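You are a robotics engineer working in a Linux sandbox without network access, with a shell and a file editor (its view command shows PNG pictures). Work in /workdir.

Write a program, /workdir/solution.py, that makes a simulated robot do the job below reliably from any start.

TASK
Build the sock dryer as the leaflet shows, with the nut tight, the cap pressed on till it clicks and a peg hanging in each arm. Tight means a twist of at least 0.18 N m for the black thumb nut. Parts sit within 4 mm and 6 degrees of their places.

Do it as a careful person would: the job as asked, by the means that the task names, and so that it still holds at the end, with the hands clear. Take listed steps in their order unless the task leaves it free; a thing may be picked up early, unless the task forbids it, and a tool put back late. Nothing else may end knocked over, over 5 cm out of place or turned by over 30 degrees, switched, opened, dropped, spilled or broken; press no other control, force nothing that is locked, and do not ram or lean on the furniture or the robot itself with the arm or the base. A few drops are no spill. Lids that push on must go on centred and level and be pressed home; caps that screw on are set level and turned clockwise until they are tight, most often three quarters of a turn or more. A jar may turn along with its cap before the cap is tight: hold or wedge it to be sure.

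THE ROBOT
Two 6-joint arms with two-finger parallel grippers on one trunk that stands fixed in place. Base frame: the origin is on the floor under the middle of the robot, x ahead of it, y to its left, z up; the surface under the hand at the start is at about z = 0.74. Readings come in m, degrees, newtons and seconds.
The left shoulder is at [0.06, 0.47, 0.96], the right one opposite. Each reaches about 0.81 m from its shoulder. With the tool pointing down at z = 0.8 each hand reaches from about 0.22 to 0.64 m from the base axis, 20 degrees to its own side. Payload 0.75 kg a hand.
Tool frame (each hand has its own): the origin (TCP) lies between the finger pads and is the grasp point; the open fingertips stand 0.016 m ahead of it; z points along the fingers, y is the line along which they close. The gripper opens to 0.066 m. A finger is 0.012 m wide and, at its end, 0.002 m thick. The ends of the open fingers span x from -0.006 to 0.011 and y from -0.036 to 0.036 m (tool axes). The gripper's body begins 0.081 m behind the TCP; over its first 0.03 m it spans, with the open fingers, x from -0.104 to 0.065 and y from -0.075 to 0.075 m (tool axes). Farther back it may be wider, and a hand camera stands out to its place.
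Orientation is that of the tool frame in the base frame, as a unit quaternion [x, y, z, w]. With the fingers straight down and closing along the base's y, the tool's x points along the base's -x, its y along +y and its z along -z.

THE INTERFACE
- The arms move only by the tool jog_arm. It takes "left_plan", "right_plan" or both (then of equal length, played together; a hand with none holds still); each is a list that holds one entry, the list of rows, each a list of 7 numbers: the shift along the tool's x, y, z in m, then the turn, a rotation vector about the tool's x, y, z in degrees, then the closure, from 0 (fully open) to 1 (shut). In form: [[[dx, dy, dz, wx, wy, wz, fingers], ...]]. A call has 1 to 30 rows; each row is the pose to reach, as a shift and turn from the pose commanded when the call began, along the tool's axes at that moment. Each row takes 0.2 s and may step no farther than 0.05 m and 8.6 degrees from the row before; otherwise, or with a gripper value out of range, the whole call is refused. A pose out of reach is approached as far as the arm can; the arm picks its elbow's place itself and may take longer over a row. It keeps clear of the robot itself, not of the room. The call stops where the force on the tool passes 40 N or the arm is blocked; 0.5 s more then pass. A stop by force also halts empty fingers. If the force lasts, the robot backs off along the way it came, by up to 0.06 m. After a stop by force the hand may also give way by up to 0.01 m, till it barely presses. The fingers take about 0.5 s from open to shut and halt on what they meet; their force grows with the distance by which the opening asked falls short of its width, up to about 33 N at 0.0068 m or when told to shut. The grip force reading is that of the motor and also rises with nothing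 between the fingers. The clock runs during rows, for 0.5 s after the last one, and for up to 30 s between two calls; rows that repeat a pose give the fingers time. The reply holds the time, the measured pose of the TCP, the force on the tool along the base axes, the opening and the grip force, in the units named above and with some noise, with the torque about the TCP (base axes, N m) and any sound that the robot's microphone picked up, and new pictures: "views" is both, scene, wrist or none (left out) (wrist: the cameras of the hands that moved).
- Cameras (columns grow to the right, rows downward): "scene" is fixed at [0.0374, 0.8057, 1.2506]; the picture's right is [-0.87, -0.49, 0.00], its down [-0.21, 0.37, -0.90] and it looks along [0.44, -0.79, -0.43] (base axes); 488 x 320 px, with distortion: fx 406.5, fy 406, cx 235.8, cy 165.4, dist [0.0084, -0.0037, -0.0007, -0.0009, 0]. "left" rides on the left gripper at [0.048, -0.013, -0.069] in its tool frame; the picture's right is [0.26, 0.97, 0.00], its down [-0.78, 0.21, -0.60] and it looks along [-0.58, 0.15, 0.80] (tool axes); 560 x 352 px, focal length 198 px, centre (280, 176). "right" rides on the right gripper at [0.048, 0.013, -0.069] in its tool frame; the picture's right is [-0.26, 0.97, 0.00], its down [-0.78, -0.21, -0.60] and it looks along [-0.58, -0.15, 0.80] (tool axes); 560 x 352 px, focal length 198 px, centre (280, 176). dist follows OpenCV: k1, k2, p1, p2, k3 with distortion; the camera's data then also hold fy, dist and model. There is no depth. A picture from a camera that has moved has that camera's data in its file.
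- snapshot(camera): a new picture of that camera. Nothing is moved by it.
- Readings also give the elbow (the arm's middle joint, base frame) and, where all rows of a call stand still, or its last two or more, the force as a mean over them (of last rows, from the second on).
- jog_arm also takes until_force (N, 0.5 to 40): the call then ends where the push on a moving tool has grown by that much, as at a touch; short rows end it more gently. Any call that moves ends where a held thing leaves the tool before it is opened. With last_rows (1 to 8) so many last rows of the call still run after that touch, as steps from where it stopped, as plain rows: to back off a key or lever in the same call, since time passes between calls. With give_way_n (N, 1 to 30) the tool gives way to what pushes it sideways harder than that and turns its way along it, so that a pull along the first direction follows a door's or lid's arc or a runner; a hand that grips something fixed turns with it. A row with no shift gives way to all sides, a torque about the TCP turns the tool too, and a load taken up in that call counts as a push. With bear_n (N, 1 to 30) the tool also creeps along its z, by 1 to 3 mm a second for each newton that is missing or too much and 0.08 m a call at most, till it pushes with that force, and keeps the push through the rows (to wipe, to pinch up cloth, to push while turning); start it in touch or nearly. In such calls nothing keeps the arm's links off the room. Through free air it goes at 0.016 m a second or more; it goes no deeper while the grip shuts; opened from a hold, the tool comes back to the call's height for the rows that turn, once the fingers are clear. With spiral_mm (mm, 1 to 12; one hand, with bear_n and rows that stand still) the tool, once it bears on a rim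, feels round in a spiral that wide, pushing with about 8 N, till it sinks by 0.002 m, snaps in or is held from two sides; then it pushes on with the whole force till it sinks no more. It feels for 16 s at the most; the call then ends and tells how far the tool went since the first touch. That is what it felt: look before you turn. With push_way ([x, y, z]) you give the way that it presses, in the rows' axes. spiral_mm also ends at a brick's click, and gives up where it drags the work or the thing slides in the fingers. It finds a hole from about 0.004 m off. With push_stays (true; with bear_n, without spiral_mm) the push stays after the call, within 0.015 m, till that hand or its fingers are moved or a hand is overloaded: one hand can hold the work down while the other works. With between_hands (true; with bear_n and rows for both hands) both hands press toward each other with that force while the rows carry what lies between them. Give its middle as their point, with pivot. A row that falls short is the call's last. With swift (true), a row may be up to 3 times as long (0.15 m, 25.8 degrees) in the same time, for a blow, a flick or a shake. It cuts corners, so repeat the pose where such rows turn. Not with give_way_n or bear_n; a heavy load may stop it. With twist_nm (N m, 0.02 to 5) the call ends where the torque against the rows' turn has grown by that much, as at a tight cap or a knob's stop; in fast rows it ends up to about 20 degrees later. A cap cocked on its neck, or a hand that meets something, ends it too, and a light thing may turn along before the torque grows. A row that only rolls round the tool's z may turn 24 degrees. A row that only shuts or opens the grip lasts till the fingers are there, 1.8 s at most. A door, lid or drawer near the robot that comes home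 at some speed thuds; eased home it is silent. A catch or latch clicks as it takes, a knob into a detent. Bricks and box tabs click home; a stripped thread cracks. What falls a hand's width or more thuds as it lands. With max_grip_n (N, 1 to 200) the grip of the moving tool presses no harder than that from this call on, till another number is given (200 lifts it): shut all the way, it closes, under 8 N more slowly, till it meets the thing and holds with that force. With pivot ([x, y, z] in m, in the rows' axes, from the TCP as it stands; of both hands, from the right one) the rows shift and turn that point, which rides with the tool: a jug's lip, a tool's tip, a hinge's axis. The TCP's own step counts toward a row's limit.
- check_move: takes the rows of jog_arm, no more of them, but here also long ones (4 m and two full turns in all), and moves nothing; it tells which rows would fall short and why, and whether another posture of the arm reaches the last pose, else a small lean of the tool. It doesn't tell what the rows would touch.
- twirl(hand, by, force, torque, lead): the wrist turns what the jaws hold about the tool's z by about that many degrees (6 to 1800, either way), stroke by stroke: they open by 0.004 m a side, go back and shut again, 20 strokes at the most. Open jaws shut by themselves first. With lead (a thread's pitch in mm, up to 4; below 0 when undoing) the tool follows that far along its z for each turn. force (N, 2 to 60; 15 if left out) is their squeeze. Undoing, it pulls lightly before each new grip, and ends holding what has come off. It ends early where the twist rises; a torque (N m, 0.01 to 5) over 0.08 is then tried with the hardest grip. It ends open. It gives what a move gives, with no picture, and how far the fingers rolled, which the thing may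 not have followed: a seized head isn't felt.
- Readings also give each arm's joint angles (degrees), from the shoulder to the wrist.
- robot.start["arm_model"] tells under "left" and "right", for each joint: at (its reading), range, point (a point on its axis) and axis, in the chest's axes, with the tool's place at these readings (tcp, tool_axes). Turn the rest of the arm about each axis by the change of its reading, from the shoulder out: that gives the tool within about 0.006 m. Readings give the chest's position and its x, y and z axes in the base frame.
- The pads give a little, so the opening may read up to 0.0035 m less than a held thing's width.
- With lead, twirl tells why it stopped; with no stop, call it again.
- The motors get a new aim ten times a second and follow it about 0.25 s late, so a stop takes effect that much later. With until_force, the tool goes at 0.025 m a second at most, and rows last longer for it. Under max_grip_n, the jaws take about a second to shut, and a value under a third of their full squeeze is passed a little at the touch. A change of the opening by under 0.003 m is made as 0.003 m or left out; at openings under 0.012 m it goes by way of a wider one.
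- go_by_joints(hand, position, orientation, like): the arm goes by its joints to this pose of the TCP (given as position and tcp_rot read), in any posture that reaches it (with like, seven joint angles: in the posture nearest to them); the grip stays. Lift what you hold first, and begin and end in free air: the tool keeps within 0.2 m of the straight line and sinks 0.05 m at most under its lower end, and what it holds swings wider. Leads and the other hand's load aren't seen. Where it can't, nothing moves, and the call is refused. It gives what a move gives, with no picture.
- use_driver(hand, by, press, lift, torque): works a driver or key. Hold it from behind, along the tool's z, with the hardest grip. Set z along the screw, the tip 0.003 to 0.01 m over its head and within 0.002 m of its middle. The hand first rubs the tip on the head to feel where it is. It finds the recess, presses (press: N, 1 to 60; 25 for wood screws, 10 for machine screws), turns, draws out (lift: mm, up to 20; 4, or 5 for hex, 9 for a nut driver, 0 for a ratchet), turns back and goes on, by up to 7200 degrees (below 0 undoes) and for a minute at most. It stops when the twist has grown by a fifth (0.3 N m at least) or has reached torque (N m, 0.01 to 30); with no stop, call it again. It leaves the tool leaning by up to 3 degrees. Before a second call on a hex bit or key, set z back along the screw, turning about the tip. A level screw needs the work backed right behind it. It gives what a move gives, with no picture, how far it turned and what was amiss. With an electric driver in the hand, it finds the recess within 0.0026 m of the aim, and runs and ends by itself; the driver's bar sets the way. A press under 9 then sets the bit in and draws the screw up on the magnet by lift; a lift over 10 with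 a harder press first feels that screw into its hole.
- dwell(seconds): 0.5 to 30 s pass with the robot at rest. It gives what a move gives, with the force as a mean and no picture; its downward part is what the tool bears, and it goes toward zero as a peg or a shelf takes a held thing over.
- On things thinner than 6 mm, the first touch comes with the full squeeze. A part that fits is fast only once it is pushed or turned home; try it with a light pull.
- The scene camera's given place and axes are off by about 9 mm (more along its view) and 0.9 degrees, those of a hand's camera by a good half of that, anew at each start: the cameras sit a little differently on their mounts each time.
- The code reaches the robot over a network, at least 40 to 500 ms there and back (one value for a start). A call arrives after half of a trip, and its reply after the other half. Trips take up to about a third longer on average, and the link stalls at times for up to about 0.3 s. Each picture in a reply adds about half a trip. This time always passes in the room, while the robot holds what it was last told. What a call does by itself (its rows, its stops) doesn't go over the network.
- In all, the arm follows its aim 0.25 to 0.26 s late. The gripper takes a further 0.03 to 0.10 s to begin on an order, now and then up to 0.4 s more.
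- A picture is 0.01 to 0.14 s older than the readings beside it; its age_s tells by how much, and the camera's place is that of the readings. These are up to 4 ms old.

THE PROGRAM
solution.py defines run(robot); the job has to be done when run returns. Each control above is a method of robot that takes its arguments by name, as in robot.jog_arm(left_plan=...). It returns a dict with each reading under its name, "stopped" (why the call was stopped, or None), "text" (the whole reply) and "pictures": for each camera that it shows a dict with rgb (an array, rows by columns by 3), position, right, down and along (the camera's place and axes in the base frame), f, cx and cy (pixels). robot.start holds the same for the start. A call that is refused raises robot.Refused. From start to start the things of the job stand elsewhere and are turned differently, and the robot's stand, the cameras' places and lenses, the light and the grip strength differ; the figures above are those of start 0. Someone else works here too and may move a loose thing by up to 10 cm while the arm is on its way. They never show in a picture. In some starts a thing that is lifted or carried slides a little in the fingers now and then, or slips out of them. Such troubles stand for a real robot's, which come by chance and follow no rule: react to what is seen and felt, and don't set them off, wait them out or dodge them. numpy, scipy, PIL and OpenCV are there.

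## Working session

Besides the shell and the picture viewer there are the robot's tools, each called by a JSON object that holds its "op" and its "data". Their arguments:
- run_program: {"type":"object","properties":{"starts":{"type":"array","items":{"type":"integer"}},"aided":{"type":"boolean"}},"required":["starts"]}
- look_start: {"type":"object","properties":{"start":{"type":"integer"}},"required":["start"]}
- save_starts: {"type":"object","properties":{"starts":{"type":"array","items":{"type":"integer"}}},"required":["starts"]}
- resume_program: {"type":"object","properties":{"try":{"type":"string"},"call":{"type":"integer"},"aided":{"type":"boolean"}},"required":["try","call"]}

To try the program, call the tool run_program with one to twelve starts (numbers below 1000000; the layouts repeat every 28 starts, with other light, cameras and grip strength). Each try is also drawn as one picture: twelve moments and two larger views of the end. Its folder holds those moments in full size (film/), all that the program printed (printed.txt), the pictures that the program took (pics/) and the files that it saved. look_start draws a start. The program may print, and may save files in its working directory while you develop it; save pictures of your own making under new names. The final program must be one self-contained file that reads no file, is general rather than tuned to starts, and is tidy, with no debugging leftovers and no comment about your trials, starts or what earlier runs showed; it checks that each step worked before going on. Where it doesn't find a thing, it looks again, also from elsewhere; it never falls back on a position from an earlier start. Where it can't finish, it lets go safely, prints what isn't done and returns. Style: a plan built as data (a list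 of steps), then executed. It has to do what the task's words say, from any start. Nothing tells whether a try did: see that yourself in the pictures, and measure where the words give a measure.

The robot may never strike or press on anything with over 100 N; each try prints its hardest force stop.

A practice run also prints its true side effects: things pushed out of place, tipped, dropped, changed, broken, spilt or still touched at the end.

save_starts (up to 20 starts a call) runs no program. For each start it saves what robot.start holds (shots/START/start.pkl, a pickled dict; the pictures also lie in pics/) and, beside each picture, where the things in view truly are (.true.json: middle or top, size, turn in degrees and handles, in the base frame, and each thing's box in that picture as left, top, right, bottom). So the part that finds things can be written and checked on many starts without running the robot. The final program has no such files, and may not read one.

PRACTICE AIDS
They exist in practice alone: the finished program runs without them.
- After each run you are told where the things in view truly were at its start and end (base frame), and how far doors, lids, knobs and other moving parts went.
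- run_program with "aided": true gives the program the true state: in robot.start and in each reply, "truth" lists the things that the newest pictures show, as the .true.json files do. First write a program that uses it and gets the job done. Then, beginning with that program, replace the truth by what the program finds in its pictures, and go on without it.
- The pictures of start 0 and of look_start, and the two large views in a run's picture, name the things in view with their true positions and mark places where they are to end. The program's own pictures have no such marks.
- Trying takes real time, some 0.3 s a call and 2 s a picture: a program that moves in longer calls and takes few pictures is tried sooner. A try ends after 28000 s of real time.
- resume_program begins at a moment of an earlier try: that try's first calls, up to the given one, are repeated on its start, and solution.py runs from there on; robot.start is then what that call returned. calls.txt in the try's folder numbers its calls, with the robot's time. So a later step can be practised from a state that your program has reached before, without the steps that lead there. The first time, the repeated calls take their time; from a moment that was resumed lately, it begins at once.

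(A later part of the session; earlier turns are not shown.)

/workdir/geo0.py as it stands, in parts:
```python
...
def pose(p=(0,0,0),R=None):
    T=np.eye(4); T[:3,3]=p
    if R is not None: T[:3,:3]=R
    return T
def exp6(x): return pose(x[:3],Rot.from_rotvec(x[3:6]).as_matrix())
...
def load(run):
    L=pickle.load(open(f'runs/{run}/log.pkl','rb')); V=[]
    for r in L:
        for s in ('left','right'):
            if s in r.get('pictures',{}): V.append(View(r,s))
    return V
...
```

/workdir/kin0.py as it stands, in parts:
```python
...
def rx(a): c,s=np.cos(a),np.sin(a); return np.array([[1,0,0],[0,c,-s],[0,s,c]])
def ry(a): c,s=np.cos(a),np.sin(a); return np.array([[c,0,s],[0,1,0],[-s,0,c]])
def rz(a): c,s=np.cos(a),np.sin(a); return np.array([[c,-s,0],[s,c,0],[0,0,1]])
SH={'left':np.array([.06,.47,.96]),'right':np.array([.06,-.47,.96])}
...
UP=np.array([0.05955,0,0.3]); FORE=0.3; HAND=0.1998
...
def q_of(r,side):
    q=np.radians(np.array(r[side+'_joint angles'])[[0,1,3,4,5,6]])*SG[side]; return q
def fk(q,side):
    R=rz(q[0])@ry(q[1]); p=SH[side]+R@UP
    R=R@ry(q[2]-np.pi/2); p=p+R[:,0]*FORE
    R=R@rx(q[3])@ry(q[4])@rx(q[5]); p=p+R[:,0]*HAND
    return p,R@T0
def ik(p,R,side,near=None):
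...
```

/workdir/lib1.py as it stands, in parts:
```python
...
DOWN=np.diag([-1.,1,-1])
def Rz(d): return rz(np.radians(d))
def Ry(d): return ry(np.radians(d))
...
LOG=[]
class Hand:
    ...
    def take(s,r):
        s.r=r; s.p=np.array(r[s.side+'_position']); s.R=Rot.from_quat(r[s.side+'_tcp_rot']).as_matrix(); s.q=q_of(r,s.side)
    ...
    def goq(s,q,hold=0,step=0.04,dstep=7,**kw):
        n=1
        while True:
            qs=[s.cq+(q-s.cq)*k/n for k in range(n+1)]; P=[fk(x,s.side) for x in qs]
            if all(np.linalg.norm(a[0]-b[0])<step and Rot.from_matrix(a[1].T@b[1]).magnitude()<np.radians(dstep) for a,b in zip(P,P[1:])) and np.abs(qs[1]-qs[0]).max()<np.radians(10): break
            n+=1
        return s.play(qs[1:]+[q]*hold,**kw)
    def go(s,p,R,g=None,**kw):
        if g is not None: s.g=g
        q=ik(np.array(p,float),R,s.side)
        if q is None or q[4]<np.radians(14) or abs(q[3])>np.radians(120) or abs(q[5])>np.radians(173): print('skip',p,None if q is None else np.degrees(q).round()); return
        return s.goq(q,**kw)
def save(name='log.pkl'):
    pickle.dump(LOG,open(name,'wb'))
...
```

View /workdir/v/a.png

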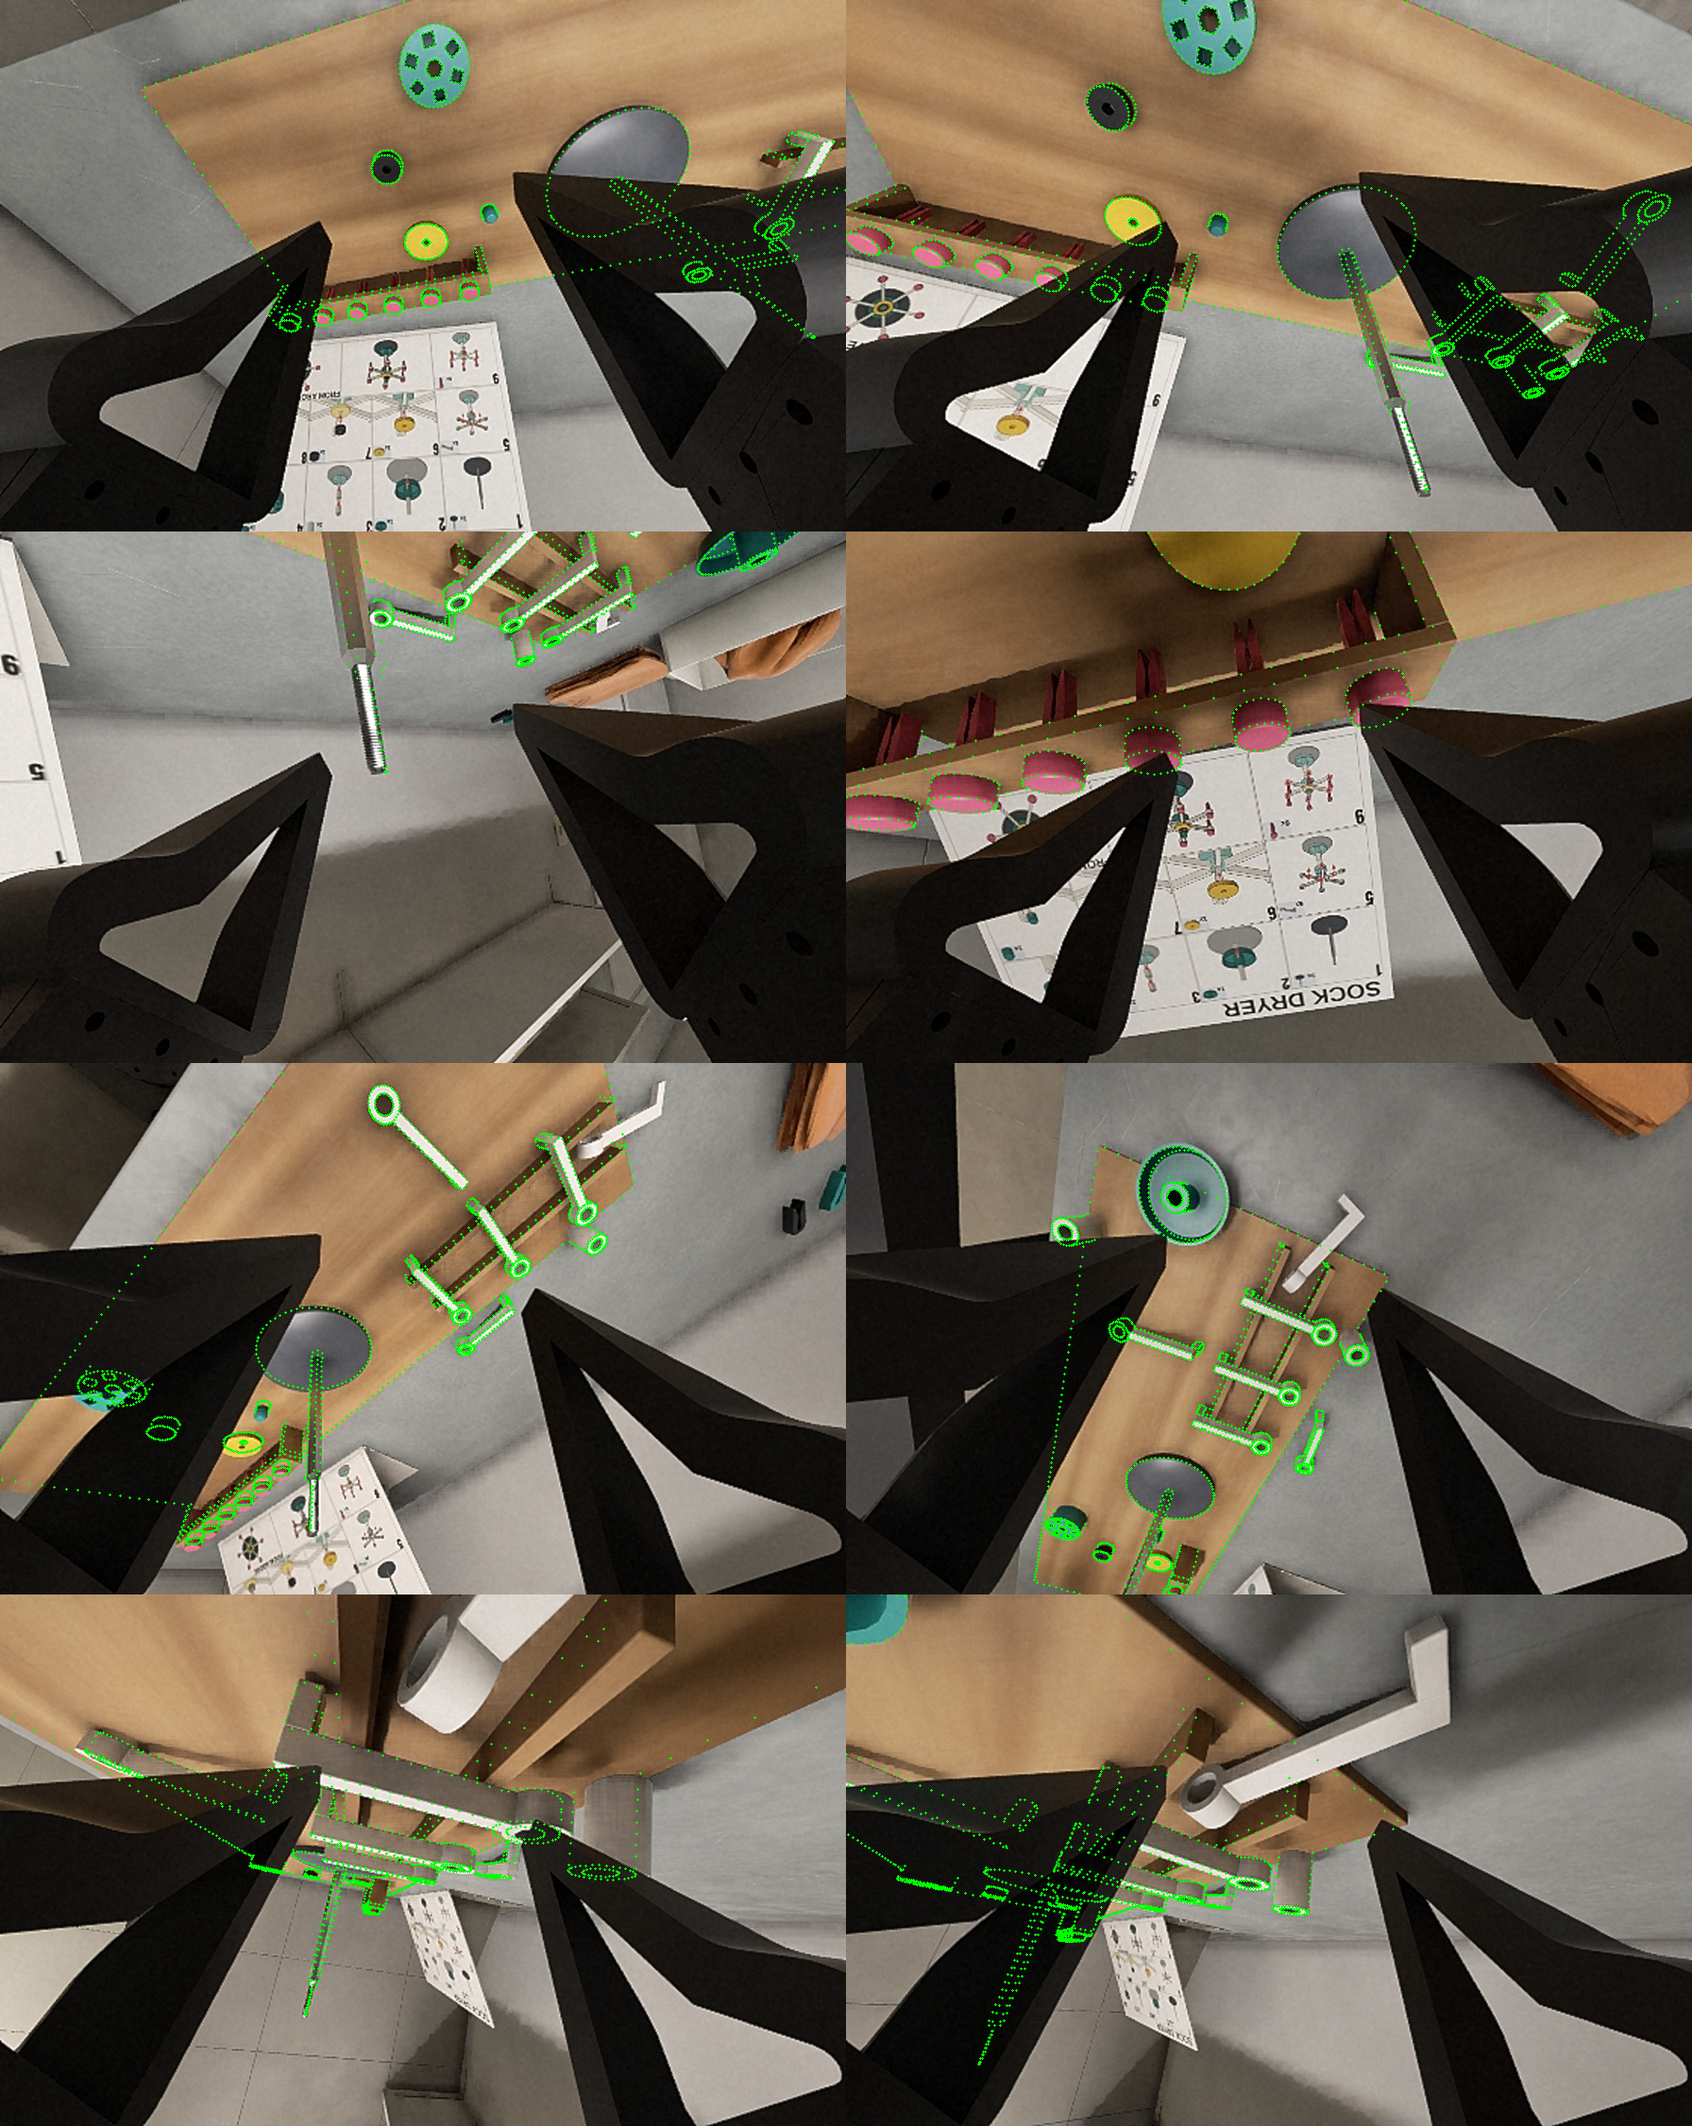

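```bash
cd /workdir; cat > t4.py <<'E'
from model0 import *
from scipy.optimize import least_squares
g,B,V=pickle.load(open('ba0.pkl','rb'))
def chain(q,side):
    R=rz(q[0]); A=[np.array([0,0,1.]),R[:,1]]; Pt=[SH[side],SH[side]]
    R=R@ry(q[1]); p=SH[side]+R@UP; A.append(R[:,1]); Pt.append(p)
    R=R@ry(q[2]-np.pi/2); p=p+R[:,0]*FORE; A.append(R[:,0]); Pt.append(p)
    R=R@rx(q[3]); A.append(R[:,1]); Pt.append(p)
    R=R@ry(q[4]); A.append(R[:,0]); Pt.append(p)
    return np.array(A),np.array(Pt)
def grav(q,side):
    A,Pt=chain(q,side); p,R=fk(q,side)
    ms=[(1,0.8,Pt[1]*.3+Pt[2]*.7),(2,0.7,(Pt[2]+Pt[3])/2),(5,0.7,p-R[:,2]*0.12-R[:,0]*0.01)]
    return np.array([sum(m*np.cross(c-Pt[j],[0,0,-9.81])@A[j] for l,m,c in ms if l>=j) for j in range(6)])
for side in SH:
    W=[v for v in V if v.side==side and v.score>0.84]
    Tt=[pose(*fk(v.q,side)) for v in W]; M0=np.mean([np.linalg.inv(t)@v.T0 for t,v in zip(Tt,W)],0); M0[:3,:3]=Rot.from_matrix(M0[:3,:3]).as_matrix()
    print(side,len(W),M0[:3,3],Rot.from_matrix(M0[:3,:3]).as_rotvec(degrees=True)); print(M0[:3,:3].T)
    G=np.array([grav(v.q,side) for v in W])
    def res(x,mode):
        o=[]
        for v,gq in zip(W,G):
            T=pose(*fk(v.q+x[:6]+(x[12:18]*gq if mode else 0),side))@M0@exp6(x[6:12])
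            o.append(np.r_[(v.T[:3,3]-T[:3,3])*1000,Rot.from_matrix(v.T[:3,:3]@T[:3,:3].T).as_rotvec(degrees=True)*4])
        return np.r_[np.ravel(o),x[:6]/.05,x[6:9]/.003,x[9:12]/.006,x[12:]/.05]
    for mode in (0,1):
        r=least_squares(res,np.zeros(18),args=(mode,),loss='soft_l1'); e=r.fun[:-18].reshape(-1,6)
        print(mode,'off',np.degrees(r.x[:6]),'mount',r.x[6:9]*1000,np.degrees(r.x[9:12]),'flex',np.degrees(r.x[12:]),'rms',e.std(0)/[1,1,1,4,4,4])
    for v,ee in zip(W,e):
        A,Pt=chain(v.q,side); J=np.c_[np.cross(A,v.T[:3,3]-Pt)*1000/57.3,A*4].T
        print(np.degrees(v.q).round(0),(ee/[1,1,1,4,4,4]).round(1),(np.linalg.solve(J.T@J+np.eye(6)*.3,J.T@ee)).round(2))
E
python3 t4.py
```

```text
left 16 [ 0.0477 -0.0125 -0.0691] [-31.1627 -24.0693  72.4752]
[[ 0.2549  0.967   0.0008]
 [-0.7753  0.2049 -0.5974]
 [-0.5778  0.1517  0.8019]]
0 off [-1.6188  0.3914 -0.4878  3.9647  0.0362 -1.5989] mount [-2.5825  2.6906  1.9183] [-0.1498  0.5918  0.2946] flex [0. 0. 0. 0. 0. 0.] rms [1.2113 0.6872 0.9078 0.1719 0.2102 0.0719]
1 off [-1.623   0.5917 -0.036   3.9332  0.0946 -1.5994] mount [-2.6115  2.5037  2.1776] [-0.1568  0.5677  0.2897] flex [-0.     -0.0348 -0.178  -0.6109  0.2082  1.1132] rms [1.1385 0.6317 0.6754 0.1622 0.2597 0.0569]
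[-29.  -2.  91.  -0.  92. -29.] [ 0.3 -0.6  0.3  0.2 -0.   0.1] [-0.12  0.12 -0.22  0.2   0.18 -0.23]
[-34.   5.  86.  -0.  90. -34.] [-1.  -0.7 -0.7  0.2 -0.2 -0. ] [-0.26 -0.09  0.21  0.28 -0.14 -0.26]
[-24.   2. 101.  17.  69.  54.] [ 0.1 -0.3 -0.   0.1  0.1  0. ] [-0.03  0.09 -0.1  -0.01  0.17  0.01]
[-19.  15.  73.  16. 101. -17.] [ 0.3  0.5  1.3  0.2  0.3 -0. ] [ 0.04  0.18 -0.43  0.12  0.54  0.26]
[-30.  24.  64.  33.  89.  77.] [-0.1 -1.   0.2  0.2  0.1  0. ] [-0.12  0.14 -0.21  0.1   0.26  0.01]
[-16.   6.  86.   0.  87.  27.] [-0.4 -0.6  0.   0.2 -0.1 -0. ] [-0.16 -0.06  0.07  0.18 -0.04 -0.14]
[-51.   8.  93.  28.  79.  25.] [ 2.  -0.5  0.1 -0.1  0.4  0. ] [ 0.26  0.35 -0.54 -0.33  0.18  0.42]
[-19.  14.  75.  10. 116.  12.] [ 0.6  0.9  0.4 -0.2  0.3 -0. ] [ 0.19  0.11 -0.17 -0.13  0.21  0.26]
[-15.  25.  66.   3. 100.  68.] [-0.5  0.  -0.6  0.1 -0.1  0.1] [-0.02 -0.12  0.3   0.07 -0.24 -0.15]
[-16. -20. 109.  -0.  92. -16.] [-0.8 -1.2  0.7  0.3 -0.2 -0. ] [-0.49 -0.13 -0.07  0.38  0.08 -0.44]
[-18.  18. 113.  -0.  48. -18.] [-0.8  0.  -0.7  0.  -0.4  0.1] [-0.07 -0.17  0.38  0.16 -0.52 -0.24]
[ -0.  10. 138. -70.  32. 121.] [-0.5 -0.9 -0.8  0.1 -0.5  0.1] [-0.26 -0.08  0.3  -0.97 -0.51  0.88]
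[-35.   9. 125.  -0.  45. -35.] [-0.6 -0.8 -0.7 -0.1 -0.2  0.1] [-0.19 -0.01  0.16  0.05 -0.4  -0.28]
[-37.  33.  91.   0.  56. -37.] [ 0.8 -0.2  1.3 -0.1  0.4  0.1] [ 0.14  0.09 -0.37 -0.42  0.52  0.27]
[-23.  13.  84.  -0.  82. -23.] [-0.2  0.8 -0.7  0.1 -0.   0. ] [ 0.07 -0.08  0.25  0.07 -0.18  0.06]
[-48.  32.  44.   0. 104.  -8.] [ 3.6  0.6  0.6 -0.3  0.3 -0. ] [ 0.44  0.56 -1.04 -0.38  0.43  0.36]
right 34 [ 0.0477  0.012  -0.0684] [-25.6771 -33.4522 100.9421]
[[-0.2587  0.966  -0.0001]
 [-0.7747 -0.2075 -0.5973]
 [-0.5769 -0.1545  0.8021]]
0 off [ 0.4696 -0.1264  0.4181 -0.9514 -1.3746 -1.0038] mount [ 3.3024  3.0576 -8.7098] [-0.703   0.0711  0.0021] flex [0. 0. 0. 0. 0. 0.] rms [1.3412 1.6791 1.0862 0.1955 0.2175 0.1284]
1 off [ 0.4656 -0.4651  0.6497 -0.9596 -1.3508 -1.0055] mount [ 3.3889  3.0598 -8.5669] [-0.6723  0.0793  0.0074] flex [-0.      0.0535 -0.0786 -0.074  -0.2516 -0.5577] rms [1.2802 1.7421 0.8592 0.1983 0.2242 0.1267]
[53. 23. 75.  0. 83. 53.] [-1.   2.3 -1.  -0.  -0.1 -0.1] [ 0.29  0.24 -0.21 -0.12 -0.08  0.41]
[ 34.   2. 100.   0.  79.  34.] [-0.4  1.8  0.8 -0.1 -0.1 -0.1] [ 0.3   0.06 -0.25 -0.1   0.15  0.41]
[ 22.  26. 106.   1.  48.  22.] [ 0.1 -0.8 -0.9 -0.  -0.2 -0.1] [-0.1   0.02  0.16 -0.08 -0.31  0.09]
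[26. 35. 81.  1. 64. 25.] [-1.2 -1.  -0.3  0.1 -0.5  0. ] [-0.01 -0.43  0.77 -0.14 -0.79  0.  ]
[ 30.  35.  88.   7.  50. -35.] [-0.2  1.1  0.1 -0.1 -0.2 -0.1] [ 0.18 -0.01 -0.02 -0.29 -0.15  0.37]
[ 33.  24. 110. -35.  35.  81.] [-0.7 -1.4 -0.5 -0.1 -0.2 -0.1] [-0.07 -0.14  0.38 -0.48 -0.22  0.46]
[ 4. 38. 72.  1. 70.  3.] [-1.1 -1.5  0.7 -0.2 -0.3 -0.1] [-0.12 -0.44  0.58 -0.24 -0.43  0.09]
[17. 43. 62.  1. 75. 17.] [-1.  -1.6  0.5  0.1 -0.2  0.1] [-0.13 -0.44  0.7   0.02 -0.46 -0.2 ]
[ 47.  22.  78. -10.  51.  21.] [ 1.5 -2.6  0.9  0.1  0.3  0.1] [-0.42 -0.17  0.1   0.62  0.05 -0.75]
[ 43.  14. 102.   6.  15.  -6.] [ 3.4 -1.1  0.7 -0.   0.1  0.4] [-0.4   0.26 -0.57  1.26  0.45 -1.66]
[ 61.  24.  92. -58.  52.  94.] [-1.6  1.2 -0.1 -0.2 -0.   0. ] [ 0.27  0.09 -0.14  0.04  0.32 -0.02]
[40. 15. 92.  0. 73. 10.] [ 2.9  1.7  2.6 -0.1  0.6 -0.2] [-0.2   0.61 -1.31  0.35  1.16 -0.11]
[34.  6. 86.  0. 89. 34.] [-0.1  1.6  0.2 -0.1  0.1 -0. ] [ 0.21  0.2  -0.29 -0.03  0.21  0.24]
[32. 32. 60. 30. 72. 79.] [ 0.5 -3.6 -0.6  0.6  0.1 -0. ] [-0.45 -0.38  0.94  0.75 -0.39 -0.8 ]
[ 38.  12.  86. -35.  74. -60.] [-0.7  3.6  0.2 -0.3  0.  -0. ] [ 0.5   0.38 -0.48 -0.22  0.57  0.25]
[33. 25. 68. 21. 89. 63.] [-0.9 -0.5 -0.7  0.3 -0.1 -0.1] [-0.03 -0.29  0.63  0.16 -0.51 -0.19]
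[ 19.  25.  56.  -5. 117.   9.] [-0.4 -0.1 -0.5 -0.   0.  -0.1] [-0.01 -0.09  0.25  0.02 -0.11  0.07]
[ 24.  22.  67.  -2. 125.  28.] [-0.4  0.1 -1.1  0.1  0.2 -0.1] [-0.01 -0.04  0.32  0.2  -0.14  0.11]
[ 57.  41.  33. -21.  95. -25.] [-0.2 -2.5 -2.   0.6 -0.   0.3] [-0.18 -1.19  2.39  0.42 -1.57  0.22]
[ -1.   1. 101.  30.  82.  29.] [-2.  -1.3 -0.2  0.  -0.4 -0.1] [-0.23 -0.49  0.59  0.05 -0.35 -0.34]
[  2.  23.  68.  22. 111.  -9.] [-1.1 -0.4  0.   0.  -0.2 -0.1] [-0.06 -0.33  0.43 -0.05 -0.31 -0.12]
[ 21.  21.  64.   9. 105. -78.] [ 0.2  2.5 -0.7 -0.1  0.1  0.1] [ 0.28  0.28 -0.27  0.04  0.11  0.2 ]
[ 22.  -8.  99. -15.  81. -61.] [-1.5  3.6  0.7 -0.4  0.1 -0.1] [ 0.78  0.06 -0.12 -0.39  0.48  0.76]
[  6.  41.  37.  17. 119. -24.] [-2.6 -0.1 -0.2 -0.  -0.4  0. ] [ 0.03 -1.    1.71 -0.22 -0.96 -0.38]
[ 24.  21.  71.  13. 118.  66.] [-0.2 -0.3 -0.8  0.1  0.1 -0.2] [-0.08 -0.1   0.33  0.15 -0.23  0.12]
[ 45.  28.  45. -13. 106.   1.] [ 3.1 -0.   0.4 -0.   0.4 -0. ] [-0.34  0.78 -1.31  0.26  0.73 -0.41]
[ 14. -20. 110.   2.  89.  12.] [ 0.2  0.6  1.7 -0.1  0.1 -0. ] [ 0.16  0.11 -0.4  -0.11  0.44  0.19]
[ 34.   2. 100.   0.  79.  34.] [-0.8  1.9  0.5 -0.1 -0.  -0.1] [ 0.33  0.06 -0.18 -0.06  0.15  0.42]
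[ 34.  21. 112.   0.  47.  34.] [-0.2 -0.1 -0.9  0.  -0.2 -0.1] [ 0.03 -0.    0.19 -0.16 -0.37  0.24]
[  40.   10.  142. -100.    5.  109.] [ 0.   1.9  0.1 -0.2 -0.  -0.1] [ 0.37  0.17 -0.18  0.47  0.32 -0.14]
[ 40.  10. 142. -94.   5. 103.] [-0.2  1.9  0.2 -0.2 -0.1  0. ] [ 0.43  0.13 -0.16  0.37  0.37 -0.12]
[  40.   10.  142. -100.    5.  109.] [-0.2  2.   0.3 -0.2 -0.  -0. ] [ 0.41  0.13 -0.15  0.46  0.29 -0.15]
[ 40.  10. 142. -98.   5. 108.] [-0.2  1.9  0.3 -0.2 -0.1 -0. ] [ 0.42  0.12 -0.15  0.43  0.32 -0.14]
[  34.   20.  144. -164.   36.  175.] [-0.2 -0.5 -1.  -0.3 -0.3  0.1] [ 0.06  0.2   0.08  0.12  0.41 -0.37]
```

```bash
cd /workdir; cat > t5.py <<'E'
exec(open('t4.py').read().split('for side in SH')[0])
def dirs(run):
    L=pickle.load(open(f'runs/{run}/log.pkl','rb')); out=[]; last={s:q_of(L[0],s) for s in SH}; D={s:np.zeros(6) for s in SH}
    for r in L:
        for s in SH:
            q=q_of(r,s); d=np.degrees(q-last[s]); D[s]=np.clip(D[s]+d/0.3,-1,1); last[s]=q
            if s in r.get('pictures',{}): out.append(D[s].copy())
    return out
D=dirs('006_start0')
for side in SH:
    W=[(v,d) for v,d in zip(V,D) if v.side==side and v.score>0.84]
    Tt=[pose(*fk(v.q,side)) for v,_ in W]; M0=np.mean([np.linalg.inv(t)@v.T0 for t,(v,_) in zip(Tt,W)],0); M0[:3,:3]=Rot.from_matrix(M0[:3,:3]).as_matrix()
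    G=np.array([grav(v.q,side) for v,_ in W])
    def res(x,mode):
        o=[]
        for (v,d),gq in zip(W,G):
            T=pose(*fk(v.q+x[:6]+(x[12:18]*gq if mode&1 else 0)+(x[18:24]*d if mode&2 else 0),side))@M0@exp6(x[6:12])
            o.append(np.r_[(v.T[:3,3]-T[:3,3])*1000,Rot.from_matrix(v.T[:3,:3]@T[:3,:3].T).as_rotvec(degrees=True)*4])
        return np.r_[np.ravel(o),x[:6]/.05,x[6:9]/.003,x[9:12]/.006,x[12:]/.05]
    for mode in (0,2,3):
        r=least_squares(res,np.zeros(24),args=(mode,),loss='soft_l1'); e=r.fun[:-24].reshape(-1,6)
        print(mode,'off',np.degrees(r.x[:6]).round(2),'mount',r.x[6:9]*1000,np.degrees(r.x[9:12]).round(2),'flex',np.degrees(r.x[12:18]).round(2),'play',np.degrees(r.x[18:]).round(2),'rms',(e.std(0)/[1,1,1,4,4,4]).round(2))
    for (v,d),ee in zip(W,e): print(np.degrees(v.q).round(0),d.round(1),(ee/[1,1,1,4,4,4]).round(2))
E
python3 t5.py
```

```text
0 off [-1.7   0.53 -0.76  4.1   0.3  -1.65] mount [-2.5999  2.2703  2.1701] [-0.22  0.5   0.27] flex [0. 0. 0. 0. 0. 0.] play [0. 0. 0. 0. 0. 0.] rms [0.84 0.69 0.55 0.14 0.19 0.07]
2 off [-1.69  0.52 -0.71  4.13  0.31 -1.68] mount [-2.7013  2.4304  2.0366] [-0.23  0.46  0.26] flex [-0.  0. -0. -0.  0. -0.] play [ 0.04 -0.01 -0.01  0.05  0.09 -0.06] rms [0.88 0.57 0.51 0.14 0.17 0.08]
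3 off [-1.7   0.63 -0.39  4.15  0.33 -1.7 ] mount [-2.7493  2.4078  1.9625] [-0.23  0.4   0.24] flex [ 0.   -0.02 -0.1  -0.26  1.28  0.84] play [ 0.03 -0.02 -0.05  0.02  0.19 -0.06] rms [0.9  0.57 0.42 0.13 0.15 0.09]
[-29.  -2.  91.  -0.  92. -29.] [0. 0. 0. 0. 0. 0.] [ 0.57 -0.42  0.22  0.04 -0.04  0.12]
[-34.   5.  86.  -0.  90. -34.] [-1.  1. -1.  0. -1. -1.] [-0.75 -0.25 -0.46  0.1  -0.06  0.13]
[-24.   2. 101.  17.  69.  54.] [ 1. -1.  1.  1. -1.  1.] [-0.16 -0.33 -0.38 -0.01  0.06 -0.06]
[-19.  15.  73.  16. 101. -17.] [ 1. -1.  1.  1.  1. -1.] [ 0.62  0.65  1.06  0.02  0.15 -0.11]
[-30.  24.  64.  33.  89.  77.] [-1.  1. -1.  1. -1.  1.] [ 0.14 -0.38  0.41  0.1  -0.02 -0.06]
[-16.   6.  86.   0.  87.  27.] [ 1. -1.  1. -1. -1. -1.] [-0.67 -0.67 -0.11  0.11 -0.11  0.03]
[-51.   8.  93.  28.  79.  25.] [-1.  -1.   1.   1.  -1.  -0.7] [ 2.08  0.15 -0.08 -0.06  0.37  0.14]
[-19.  14.  75.  10. 116.  12.] [ 1.  1. -1. -1.  1. -1.] [ 0.77  1.07  0.13 -0.26  0.12 -0.06]
[-15.  25.  66.   3. 100.  68.] [ 1.  1. -1. -1. -1.  1.] [-0.79 -0.05 -0.24 -0.01 -0.14  0.02]
[-16. -20. 109.  -0.  92. -16.] [-0.7 -1.   1.  -1.  -1.  -1. ] [-0.95 -0.91  0.19  0.28 -0.09  0.06]
0 off [ 0.49 -0.16  0.5  -0.96 -1.44 -0.98] mount [ 2.9344  3.2396 -8.6958] [-0.66  0.09  0.02] flex [0. 0. 0. 0. 0. 0.] play [0. 0. 0. 0. 0. 0.] rms [1.48 1.68 1.2  0.19 0.23 0.13]
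2 off [ 0.48 -0.18  0.5  -0.96 -1.42 -0.98] mount [ 2.9664  3.1949 -8.6471] [-0.66  0.09  0.02] flex [ 0. -0.  0. -0. -0.  0.] play [ 0.03  0.01 -0.04 -0.01 -0.01 -0.01] rms [1.44 1.67 1.12 0.21 0.24 0.13]
3 off [ 0.48 -0.65  1.24 -0.96 -1.41 -0.99] mount [ 3.0811  3.2919 -8.493 ] [-0.64  0.09  0.02] flex [ 0.    0.07 -0.24 -0.12 -0.11 -0.96] play [ 0.03 -0.06 -0.07 -0.02 -0.02 -0.01] rms [1.37 1.65 0.9  0.21 0.25 0.13]
[53. 23. 75.  0. 83. 53.] [0. 0. 0. 0. 0. 0.] [-1.05  2.78 -1.08 -0.09 -0.14 -0.09]
[ 34.   2. 100.   0.  79.  34.] [-1.  -1.   1.   0.7 -1.  -1. ] [-0.71  2.3   0.7  -0.12 -0.07 -0.04]
[ 22.  26. 106.   1.  48.  22.] [-1.  1.  1.  1. -1. -1.] [ 0.23 -0.1  -1.3  -0.03 -0.15 -0.09]
[26. 35. 81.  1. 64. 25.] [ 1.  1. -1.  1.  1.  1.] [-0.7  -0.71 -0.36  0.08 -0.53 -0.01]
[ 30.  35.  88.   7.  50. -35.] [ 1.   0.3  1.   1.  -1.  -1. ] [-0.25  0.87 -0.21 -0.11 -0.25 -0.08]
[ 33.  24. 110. -35.  35.  81.] [ 1. -1.  1. -1. -1.  1.] [ 0.09 -0.91 -0.12 -0.07 -0.31 -0.11]
[ 4. 38. 72.  1. 70.  3.] [-1.  1. -1.  1.  1. -1.] [-0.93 -0.95  0.65 -0.22 -0.35 -0.09]
[17. 43. 62.  1. 75. 17.] [ 1.   1.  -1.   0.7  1.   1. ] [-0.79 -1.49  0.39  0.08 -0.24  0.03]
[ 47.  22.  78. -10.  51.  21.] [ 1.  1. -1. -1. -1. -1.] [ 1.78 -2.35  0.33  0.08  0.21  0.12]
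[ 43.  14. 102.   6.  15.  -6.] [-1. -1.  1.  1. -1. -1.] [ 2.98 -0.85  0.41 -0.01  0.06  0.41]
[ 61.  24.  92. -58.  52.  94.] [ 1.  1. -1. -1.  1.  1.] [-1.01  1.75 -0.37 -0.21 -0.07 -0.1 ]
[40. 15. 92.  0. 73. 10.] [-1. -1.  1.  1.  1. -1.] [ 2.38  1.93  2.7  -0.09  0.61 -0.13]
[34.  6. 86.  0. 89. 34.] [-1. -1. -1.  1.  1.  1.] [-0.29  2.25  0.78 -0.09  0.03  0.01]
[32. 32. 60. 30. 72. 79.] [-1.  1. -1.  1. -1.  1.] [ 0.76 -2.91 -0.64  0.54  0.14  0.04]
[ 38.  12.  86. -35.  74. -60.] [ 1. -1.  1. -1.  1. -1.] [-0.87  2.88  0.12 -0.38  0.09 -0.04]
[33. 25. 68. 21. 89. 63.] [-1.  1. -1.  1.  1.  1.] [-0.72  0.23 -0.77  0.22 -0.08  0.02]
[ 19.  25.  56.  -5. 117.   9.] [-1.  1. -1. -1.  1. -1.] [-0.35  0.39 -0.53 -0.06  0.05 -0.01]
[ 24.  22.  67.  -2. 125.  28.] [ 1. -1.  1.  1.  1.  1.] [-0.61  0.19 -0.65  0.06  0.22 -0.11]
[ 57.  41.  33. -21.  95. -25.] [ 1.  1. -1. -1. -1. -1.] [-0.   -2.7  -2.29  0.58 -0.1   0.34]
[ -1.   1. 101.  30.  82.  29.] [-1. -1.  1.  1. -1.  1.] [-1.99 -0.76 -0.07  0.   -0.35 -0.07]
[  2.  23.  68.  22. 111.  -9.] [ 1.  1. -1. -1.  1. -1.] [-0.93 -0.59  0.17 -0.04 -0.24 -0.07]
[ 21.  21.  64.   9. 105. -78.] [ 1. -1. -1. -1. -1. -1.] [ 0.13  1.83  0.15  0.   -0.    0.09]
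[ 22.  -8.  99. -15.  81. -61.] [ 1. -1.  1. -1. -1.  1.] [-1.76  3.1   0.38 -0.4   0.13 -0.09]
[  6.  41.  37.  17. 119. -24.] [-1.  1. -1.  1.  1.  1.] [-2.82  0.16 -0.01 -0.   -0.4   0.09]
[ 24.  21.  71.  13. 118.  66.] [ 1. -1.  1. -1. -1.  1.] [-0.01 -0.22 -0.55  0.03  0.06 -0.23]
[ 45.  28.  45. -13. 106.   1.] [ 1.  1. -1. -1. -1. -1.] [ 3.29  0.08  0.17 -0.01  0.38 -0.03]
[ 14. -20. 110.   2.  89.  12.] [-1. -1.  1.  1. -1.  1.] [ 0.02  1.07  1.43 -0.18  0.21  0.03]
```

```bash
cd /workdir; cat > t6.py <<'E'
exec(open('t4.py').read().split('for side in SH')[0])
def tw(J_axis,pt,c): return np.r_[np.cross(J_axis,c-pt)*1000/57.3,J_axis*4]
for side in SH:
    W=[v for v in V if v.side==side and v.score>0.84]
    Tt=[pose(*fk(v.q,side)) for v in W]; M0=np.mean([np.linalg.inv(t)@v.T0 for t,v in zip(Tt,W)],0); M0[:3,:3]=Rot.from_matrix(M0[:3,:3]).as_matrix()
    def res(x):
        o=[]
        for v in W:
            T=pose(*fk(v.q+x[:6],side))@M0@exp6(x[6:12])
            o.append(np.r_[(v.T[:3,3]-T[:3,3])*1000,Rot.from_matrix(v.T[:3,:3]@T[:3,:3].T).as_rotvec(degrees=True)*4])
        return np.ravel(o)
    r=least_squares(res,np.zeros(12)); e=r.fun; base=r.jac/np.linalg.norm(r.jac,axis=0)
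    F={}
    for v in W:
        q=v.q+r.x[:6]; A,Pt=chain(q,side); c=v.T[:3,3]; gq=grav(q,side); p,R=fk(q,side)
        add=lambda k,x:F.setdefault(k,[]).append(x)
        Rs=[np.eye(3),rz(q[0]),rz(q[0])@ry(q[1]),rz(q[0])@ry(q[1]+q[2]-np.pi/2)]; Rs.append(Rs[-1]@rx(q[3])); Rs.append(Rs[-1]@ry(q[4]))
        for j in range(6):
            t=tw(A[j],Pt[j],c)
            for k,f in [('gain',q[j]),('sin',np.sin(q[j])),('cos',np.cos(q[j])),('sin2',np.sin(2*q[j])),('cos2',np.cos(2*q[j])),('grav',gq[j])]: add(f'{k}{j}',t*f)
            for a in range(3):
                add(f'tr{j}{"xyz"[a]}',np.r_[Rs[j][:,a],0,0,0]); add(f'ro{j}{"xyz"[a]}',tw(Rs[j][:,a],Pt[j],c))
        for a in range(3): add(f'wro{a}',tw(np.eye(3)[a],p,c))
    F={k:np.ravel(x) for k,x in F.items()}; sel=[]; print(side,e.std())
    for it in range(9):
        def sc(k):
            A=np.c_[base,np.array([F[s] for s in sel+[k]]).T]; x=np.linalg.solve(A.T@A+1e-4*np.eye(A.shape[1]),A.T@e); return (e-A@x).std(),x[12:]
        ks=sorted([k for k in F if k not in sel],key=lambda k:sc(k)[0]); print([(k,round(sc(k)[0],3)) for k in ks[:4]],sc(ks[0])[1].round(2)); sel.append(ks[0])
E
python3 t6.py | sed 's/np.float64//g'
```

```text
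left 0.8299442870705445
[('tr0y', (0.655)), ('tr3x', (0.757)), ('tr4x', (0.757)), ('tr1y', (0.77))] [-4.16]
[('ro2z', (0.623)), ('tr3x', (0.627)), ('tr4x', (0.627)), ('grav2', (0.633))] [-3.89 -0.42]
[('tr3x', (0.591)), ('tr4x', (0.591)), ('tr2z', (0.602)), ('tr2x', (0.602))] [-3.34 -0.44  1.33]
[('tr1x', (0.553)), ('tr0x', (0.564)), ('tr2z', (0.569)), ('tr2x', (0.57))] [-4.07 -0.45  1.99 -2.62]
[('cos21', (0.537)), ('cos1', (0.537)), ('gain1', (0.543)), ('wro0', (0.544))] [-4.3  -0.45  1.78 -3.22  0.24]
[('wro0', (0.527)), ('sin20', (0.528)), ('ro4z', (0.529)), ('cos2', (0.53))] [-3.82 -0.51  1.98 -3.39  0.23  0.17]
[('sin23', (0.52)), ('ro4z', (0.52)), ('grav3', (0.52)), ('sin3', (0.52))] [-3.71 -0.53  2.01 -3.49  0.24  0.18  0.14]
[('ro0y', (0.514)), ('sin25', (0.514)), ('sin20', (0.516)), ('ro4z', (0.516))] [-3.8  -0.46  1.97 -3.59  0.22  0.21  0.16  0.15]
[('ro0x', (0.505)), ('tr0x', (0.507)), ('sin25', (0.508)), ('sin20', (0.508))] [-3.74 -0.43  1.94 -3.3   0.22  0.1   0.22  0.35  0.18]
right 1.106696440819986
[('tr0x', (0.974)), ('tr1x', (1.023)), ('tr1y', (1.056)), ('tr2y', (1.056))] [-3.77]
[('tr0y', (0.917)), ('wro0', (0.927)), ('ro0x', (0.93)), ('sin0', (0.931))] [-4.13  2.43]
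[('tr1x', (0.865)), ('wro2', (0.879)), ('ro0x', (0.894)), ('sin20', (0.894))] [-2.15  3.68 -4.13]
[('wro2', (0.834)), ('ro0x', (0.849)), ('wro0', (0.849)), ('cos1', (0.856))] [-3.17  4.64 -3.82  0.42]
[('wro0', (0.801)), ('ro0x', (0.811)), ('ro3z', (0.816)), ('cos1', (0.822))] [-3.62  3.96 -3.82  0.56 -0.34]
[('cos1', (0.789)), ('cos21', (0.789)), ('gain1', (0.79)), ('gain3', (0.79))] [-3.69  4.13 -4.43  0.58 -0.34  0.6 ]
[('grav4', (0.777)), ('gain3', (0.778)), ('ro3z', (0.778)), ('sin3', (0.779))] [-3.61  4.06 -4.63  0.58 -0.37  0.63 -0.53]
[('gain3', (0.766)), ('sin3', (0.767)), ('ro4z', (0.768)), ('ro3z', (0.768))] [-3.87  3.97 -4.49  0.62 -0.4   0.62 -0.52  0.11]
[('tr5z', (0.759)), ('cos3', (0.761)), ('tr4z', (0.761)), ('sin20', (0.762))] [-3.73  3.91 -5.03  0.62 -0.41  0.6  -0.5   0.11  0.55]
```

```bash
cd /workdir; cat > ex4.py <<'E'
def sync(h,p,R):
    r=h.robot.go_by_joints(hand=h.side,position=[float(x) for x in p],orientation=[float(x) for x in Rot.from_matrix(R).as_quat()])
    h.cq=ik(np.array(p),R,h.side); h.take(r); LOG.append(dict(r,side=h.side,cq=h.cq.copy(),path=h.cq[None])); print('sync',r['time_s'],np.degrees(h.q-h.cq).round(2))
def run(robot):
    Rr=Hand(robot,'right'); L=Hand(robot,'left')
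    LOG.append(robot.start)
    sync(L,[0.45,0.3,1.0],Ry(-20)@DOWN); sync(Rr,[0.40,-0.3,1.0],Ry(-20)@DOWN)
    for h in (L,Rr):
        for g in (0,.25,.5,.75,1):
            h.g=g; h.goq(h.cq,hold=4,views='wrist')
    # the hands look at each other
    Rr.g=0;L.g=0
    Rr.go([0.36,-0.1,1.05],DOWN)
    for p,R in [([0.36,0.05,1.07],Rz(-90)@Ry(-65)@DOWN),([0.25,0.03,1.1],Rz(-50)@Ry(-60)@DOWN)]:
        L.go(p,R,views='wrist',hold=2)
    L.go([0.36,0.08,1.07],Rz(-90)@Ry(-65)@DOWN,views='wrist',hold=2)
    Rr.go([0.36,-0.1,1.05],Rz(90)@DOWN,views='wrist',hold=2); L.goq(L.cq,views='wrist')
    Rr.go([0.36,-0.1,1.05],Rz(-90)@DOWN,views='wrist',hold=2); L.goq(L.cq,views='wrist')
    Rr.go([0.36,-0.1,1.05],Rz(-90)@DOWN,g=1,hold=4); L.goq(L.cq,views='wrist')
    L.go([0.40,0.3,1.0],DOWN); Rr.go([0.38,-0.22,1.0],DOWN,g=0)
    # friction
    for p,R in [([0.40,-0.25,0.9],Rz(30)@DOWN),([0.52,-0.05,1.02],Rz(42)@Ry(-45)@DOWN)]:
        Rr.go([0.38,-0.22,1.02],DOWN); Rr.go(p,R); q0=Rr.cq.copy()
        for a in [.4,.8,1.2,1.6,3,2.6,2.2,1.8,1.4,1,0,-2,-1,0]:
            Rr.goq(q0+np.radians(a)*np.array([1,-1,-1,1,-1,1]),hold=1)
    # base
    Rr.go([0.38,-0.22,1.02],DOWN)
    R=Rz(42)@Ry(-58)@DOWN; m=np.array([0.485,-0.08,0.84])
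    Rr.go(m-R[:,2]*0.07,R,views='wrist',hold=2); Rr.go(m,R,views='wrist',hold=2)
    Rr.g=1; Rr.goq(Rr.cq,hold=5,views='wrist')
    for dz in (0.01,0.02,0.03): Rr.go(m+[0,0,dz],R,hold=3,views='both')
    Rr.go(m,R,hold=2); Rr.g=0; Rr.goq(Rr.cq,hold=4); Rr.go(m-R[:,2]*0.07,R,views='wrist',hold=2)
    save()
E
cat kin0.py lib1.py ex4.py > solution.py
```

```text
(no output)
```

{"op": "run_program", "data": {"starts": [0]}}

```text
start 0: the program ran to its end; ended at 100 s after 59 calls; force stops 0; side effects: none; picture: runs/007_start0/film.png
truly, at the start (base frame, m): peg dish middle [0.388, 0.349, 0.77], turned -117.0 degrees; mast sleeve middle [0.296, 0.277, 0.77], turned 25.0 degrees; mast sleeve middle [0.618, 0.274, 0.77], turned -71.0 degrees; dryer hub middle [0.339, -0.248, 0.761], turned 121.0 degrees; dryer arm middle [0.529, 0.358, 0.754], turned -111.0 degrees; hanging peg middle [0.561, -0.255, 0.789], turned -90.0 degrees; dryer arm middle [0.534, 0.279, 0.768], turned 0.0 degrees; hanging peg middle [0.561, -0.302, 0.789], turned -90.0 degrees; dryer arm middle [0.399, 0.18, 0.757], turned -171.0 degrees; hanging peg middle [0.561, -0.349, 0.789], turned -90.0 degrees; dryer arm middle [0.534, 0.187, 0.768], turned 0.0 degrees; hanging peg middle [0.561, -0.396, 0.789], turned -90.0 degrees; dryer arm middle [0.651, 0.099, 0.748], turned -77.0 degrees; hanging peg middle [0.561, -0.443, 0.789], turned -90.0 degrees; dryer arm middle [0.534, 0.095, 0.768], turned 0.0 degrees; hanging peg middle [0.561, -0.49, 0.789], turned -90.0 degrees
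truly, at the end (base frame, m): peg dish middle [0.388, 0.349, 0.77], turned -117.0 degrees; mast sleeve middle [0.296, 0.277, 0.77], turned 25.0 degrees; mast sleeve middle [0.618, 0.274, 0.77], turned -71.0 degrees; dryer hub middle [0.339, -0.248, 0.761], turned 121.0 degrees; dryer arm middle [0.529, 0.358, 0.754], turned -111.0 degrees; hanging peg middle [0.561, -0.255, 0.789], turned -90.0 degrees; dryer arm middle [0.534, 0.279, 0.768], turned 0.0 degrees; hanging peg middle [0.561, -0.302, 0.789], turned -90.0 degrees; dryer arm middle [0.399, 0.18, 0.757], turned -171.0 degrees; hanging peg middle [0.561, -0.349, 0.789], turned -90.0 degrees; dryer arm middle [0.534, 0.187, 0.768], turned 0.0 degrees; hanging peg middle [0.561, -0.396, 0.789], turned -90.0 degrees; dryer arm middle [0.651, 0.099, 0.748], turned -77.0 degrees; hanging peg middle [0.561, -0.443, 0.789], turned -90.0 degrees; dryer arm middle [0.534, 0.095, 0.768], turned 0.0 degrees; hanging peg middle [0.561, -0.49, 0.789], turned -90.0 degrees
{}
right t 80.2 p [ 0.516  -0.0471  1.0124] qerr [-0.01  0.79  0.86 -0.29  0.45  0.25] F [-1.6, -1.6, -0.5] w 0.0659 None {}
right t 81.2 p [ 0.5151 -0.0421  1.0166] qerr [-0.11  1.19  0.96  0.11  0.05 -0.35] F [-1.0, -1.6, -0.5] w 0.0659 None {}
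right t 82.2 p [ 0.5135 -0.0377  1.0208] qerr [-0.11  1.59  0.86 -0.29  0.35  0.05] F [1.3, -0.1, -1.4] w 0.0659 None {}
right t 83.2 p [ 0.5094 -0.0305  1.0245] qerr [ 0.09  1.99  0.96 -0.19  0.25  0.05] F [-0.1, 1.1, -0.9] w 0.0659 None {}
right t 84.2 p [ 0.5005 -0.015   1.0533] qerr [-0.01  1.99  1.06  0.11  0.45 -0.45] F [0.5, 1.1, -1.9] w 0.0659 None {}
right t 85.2 p [ 0.5025 -0.0177  1.0533] qerr [ 0.19  1.49  0.56 -0.29  0.45  0.15] F [1.7, 1.9, 0.6] w 0.0659 None {}
right t 86.2 p [ 0.5063 -0.0225  1.0514] qerr [-0.01  1.09  0.46  0.51 -0.05 -0.45] F [1.3, 1.7, -0.4] w 0.0659 None {}
right t 87.2 p [ 0.5079 -0.0269  1.0491] qerr [ 0.09  0.69  0.06  0.31  0.35 -0.35] F [-0.1, 0.7, 0.1] w 0.0659 None {}
right t 88.2 p [ 0.5102 -0.0324  1.0421] qerr [0.09 0.49 0.16 0.01 0.45 0.25] F [-1.4, -2.3, 0.4] w 0.0659 None {}
right t 89.3 p [ 0.5132 -0.0363  1.0364] qerr [ 0.19  0.49 -0.24  0.01  0.45  0.25] F [0.0, 0.3, 1.2] w 0.0659 None {}
right t 90.3 p [ 0.5203 -0.0495  1.0156] qerr [-0.11  0.39 -0.04  0.61  0.15 -0.45] F [0.4, 0.2, 1.1] w 0.0659 None {}
right t 91.5 p [ 0.5281 -0.0767  0.974 ] qerr [0.09 0.39 0.06 0.11 0.15 0.05] F [0.7, 0.1, 0.5] w 0.0659 None {}
right t 92.5 p [ 0.5224 -0.0655  0.9769] qerr [-0.01  1.39  0.86  0.21  0.35 -0.35] F [-1.2, -0.1, -1.1] w 0.0659 None {}
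right t 93.5 p [ 0.5189 -0.0522  0.9897] qerr [-0.11  2.09  0.76  0.11  0.45 -0.45] F [0.2, 1.1, -1.3] w 0.0659 None {}
right t 95.9 p [ 0.3819 -0.2187  1.0075] qerr [-0.1   1.7   0.11  0.1  -0.41 -0.6 ] F [3.6, 2.8, 0.1] w 0.0659 None {}
skip [ 0.4409 -0.1197  0.8771] [  43.   21.  121. -178.   20.  178.]
skip [ 0.485 -0.08   0.84 ] [  43.   34.  107. -178.   18.  178.]
right t 98.1 p [ 0.3811 -0.2198  1.008 ] qerr [-0.1   1.6   0.21  0.   -0.01  0.  ] F [2.5, 2.0, -0.6] w 0.0 None {}
skip [ 0.485 -0.08   0.85 ] [  43.   32.  107. -178.   17.  178.]
skip [ 0.485 -0.08   0.86 ] [  43.   31.  107. -178.   16.  178.]
skip [ 0.485 -0.08   0.87 ] [  43.   29.  107. -177.   14.  178.]
skip [ 0.485 -0.08   0.84 ] [  43.   34.  107. -178.   18.  178.]
right t 100.2 p [ 0.3809 -0.2197  1.0083] qerr [-0.1   1.5   0.31  0.1  -0.21  0.  ] F [2.4, 2.0, 1.0] w 0.0659 None {}
skip [ 0.4409 -0.1197  0.8771] [  43.   21.  121. -178.   20.  178.]
```

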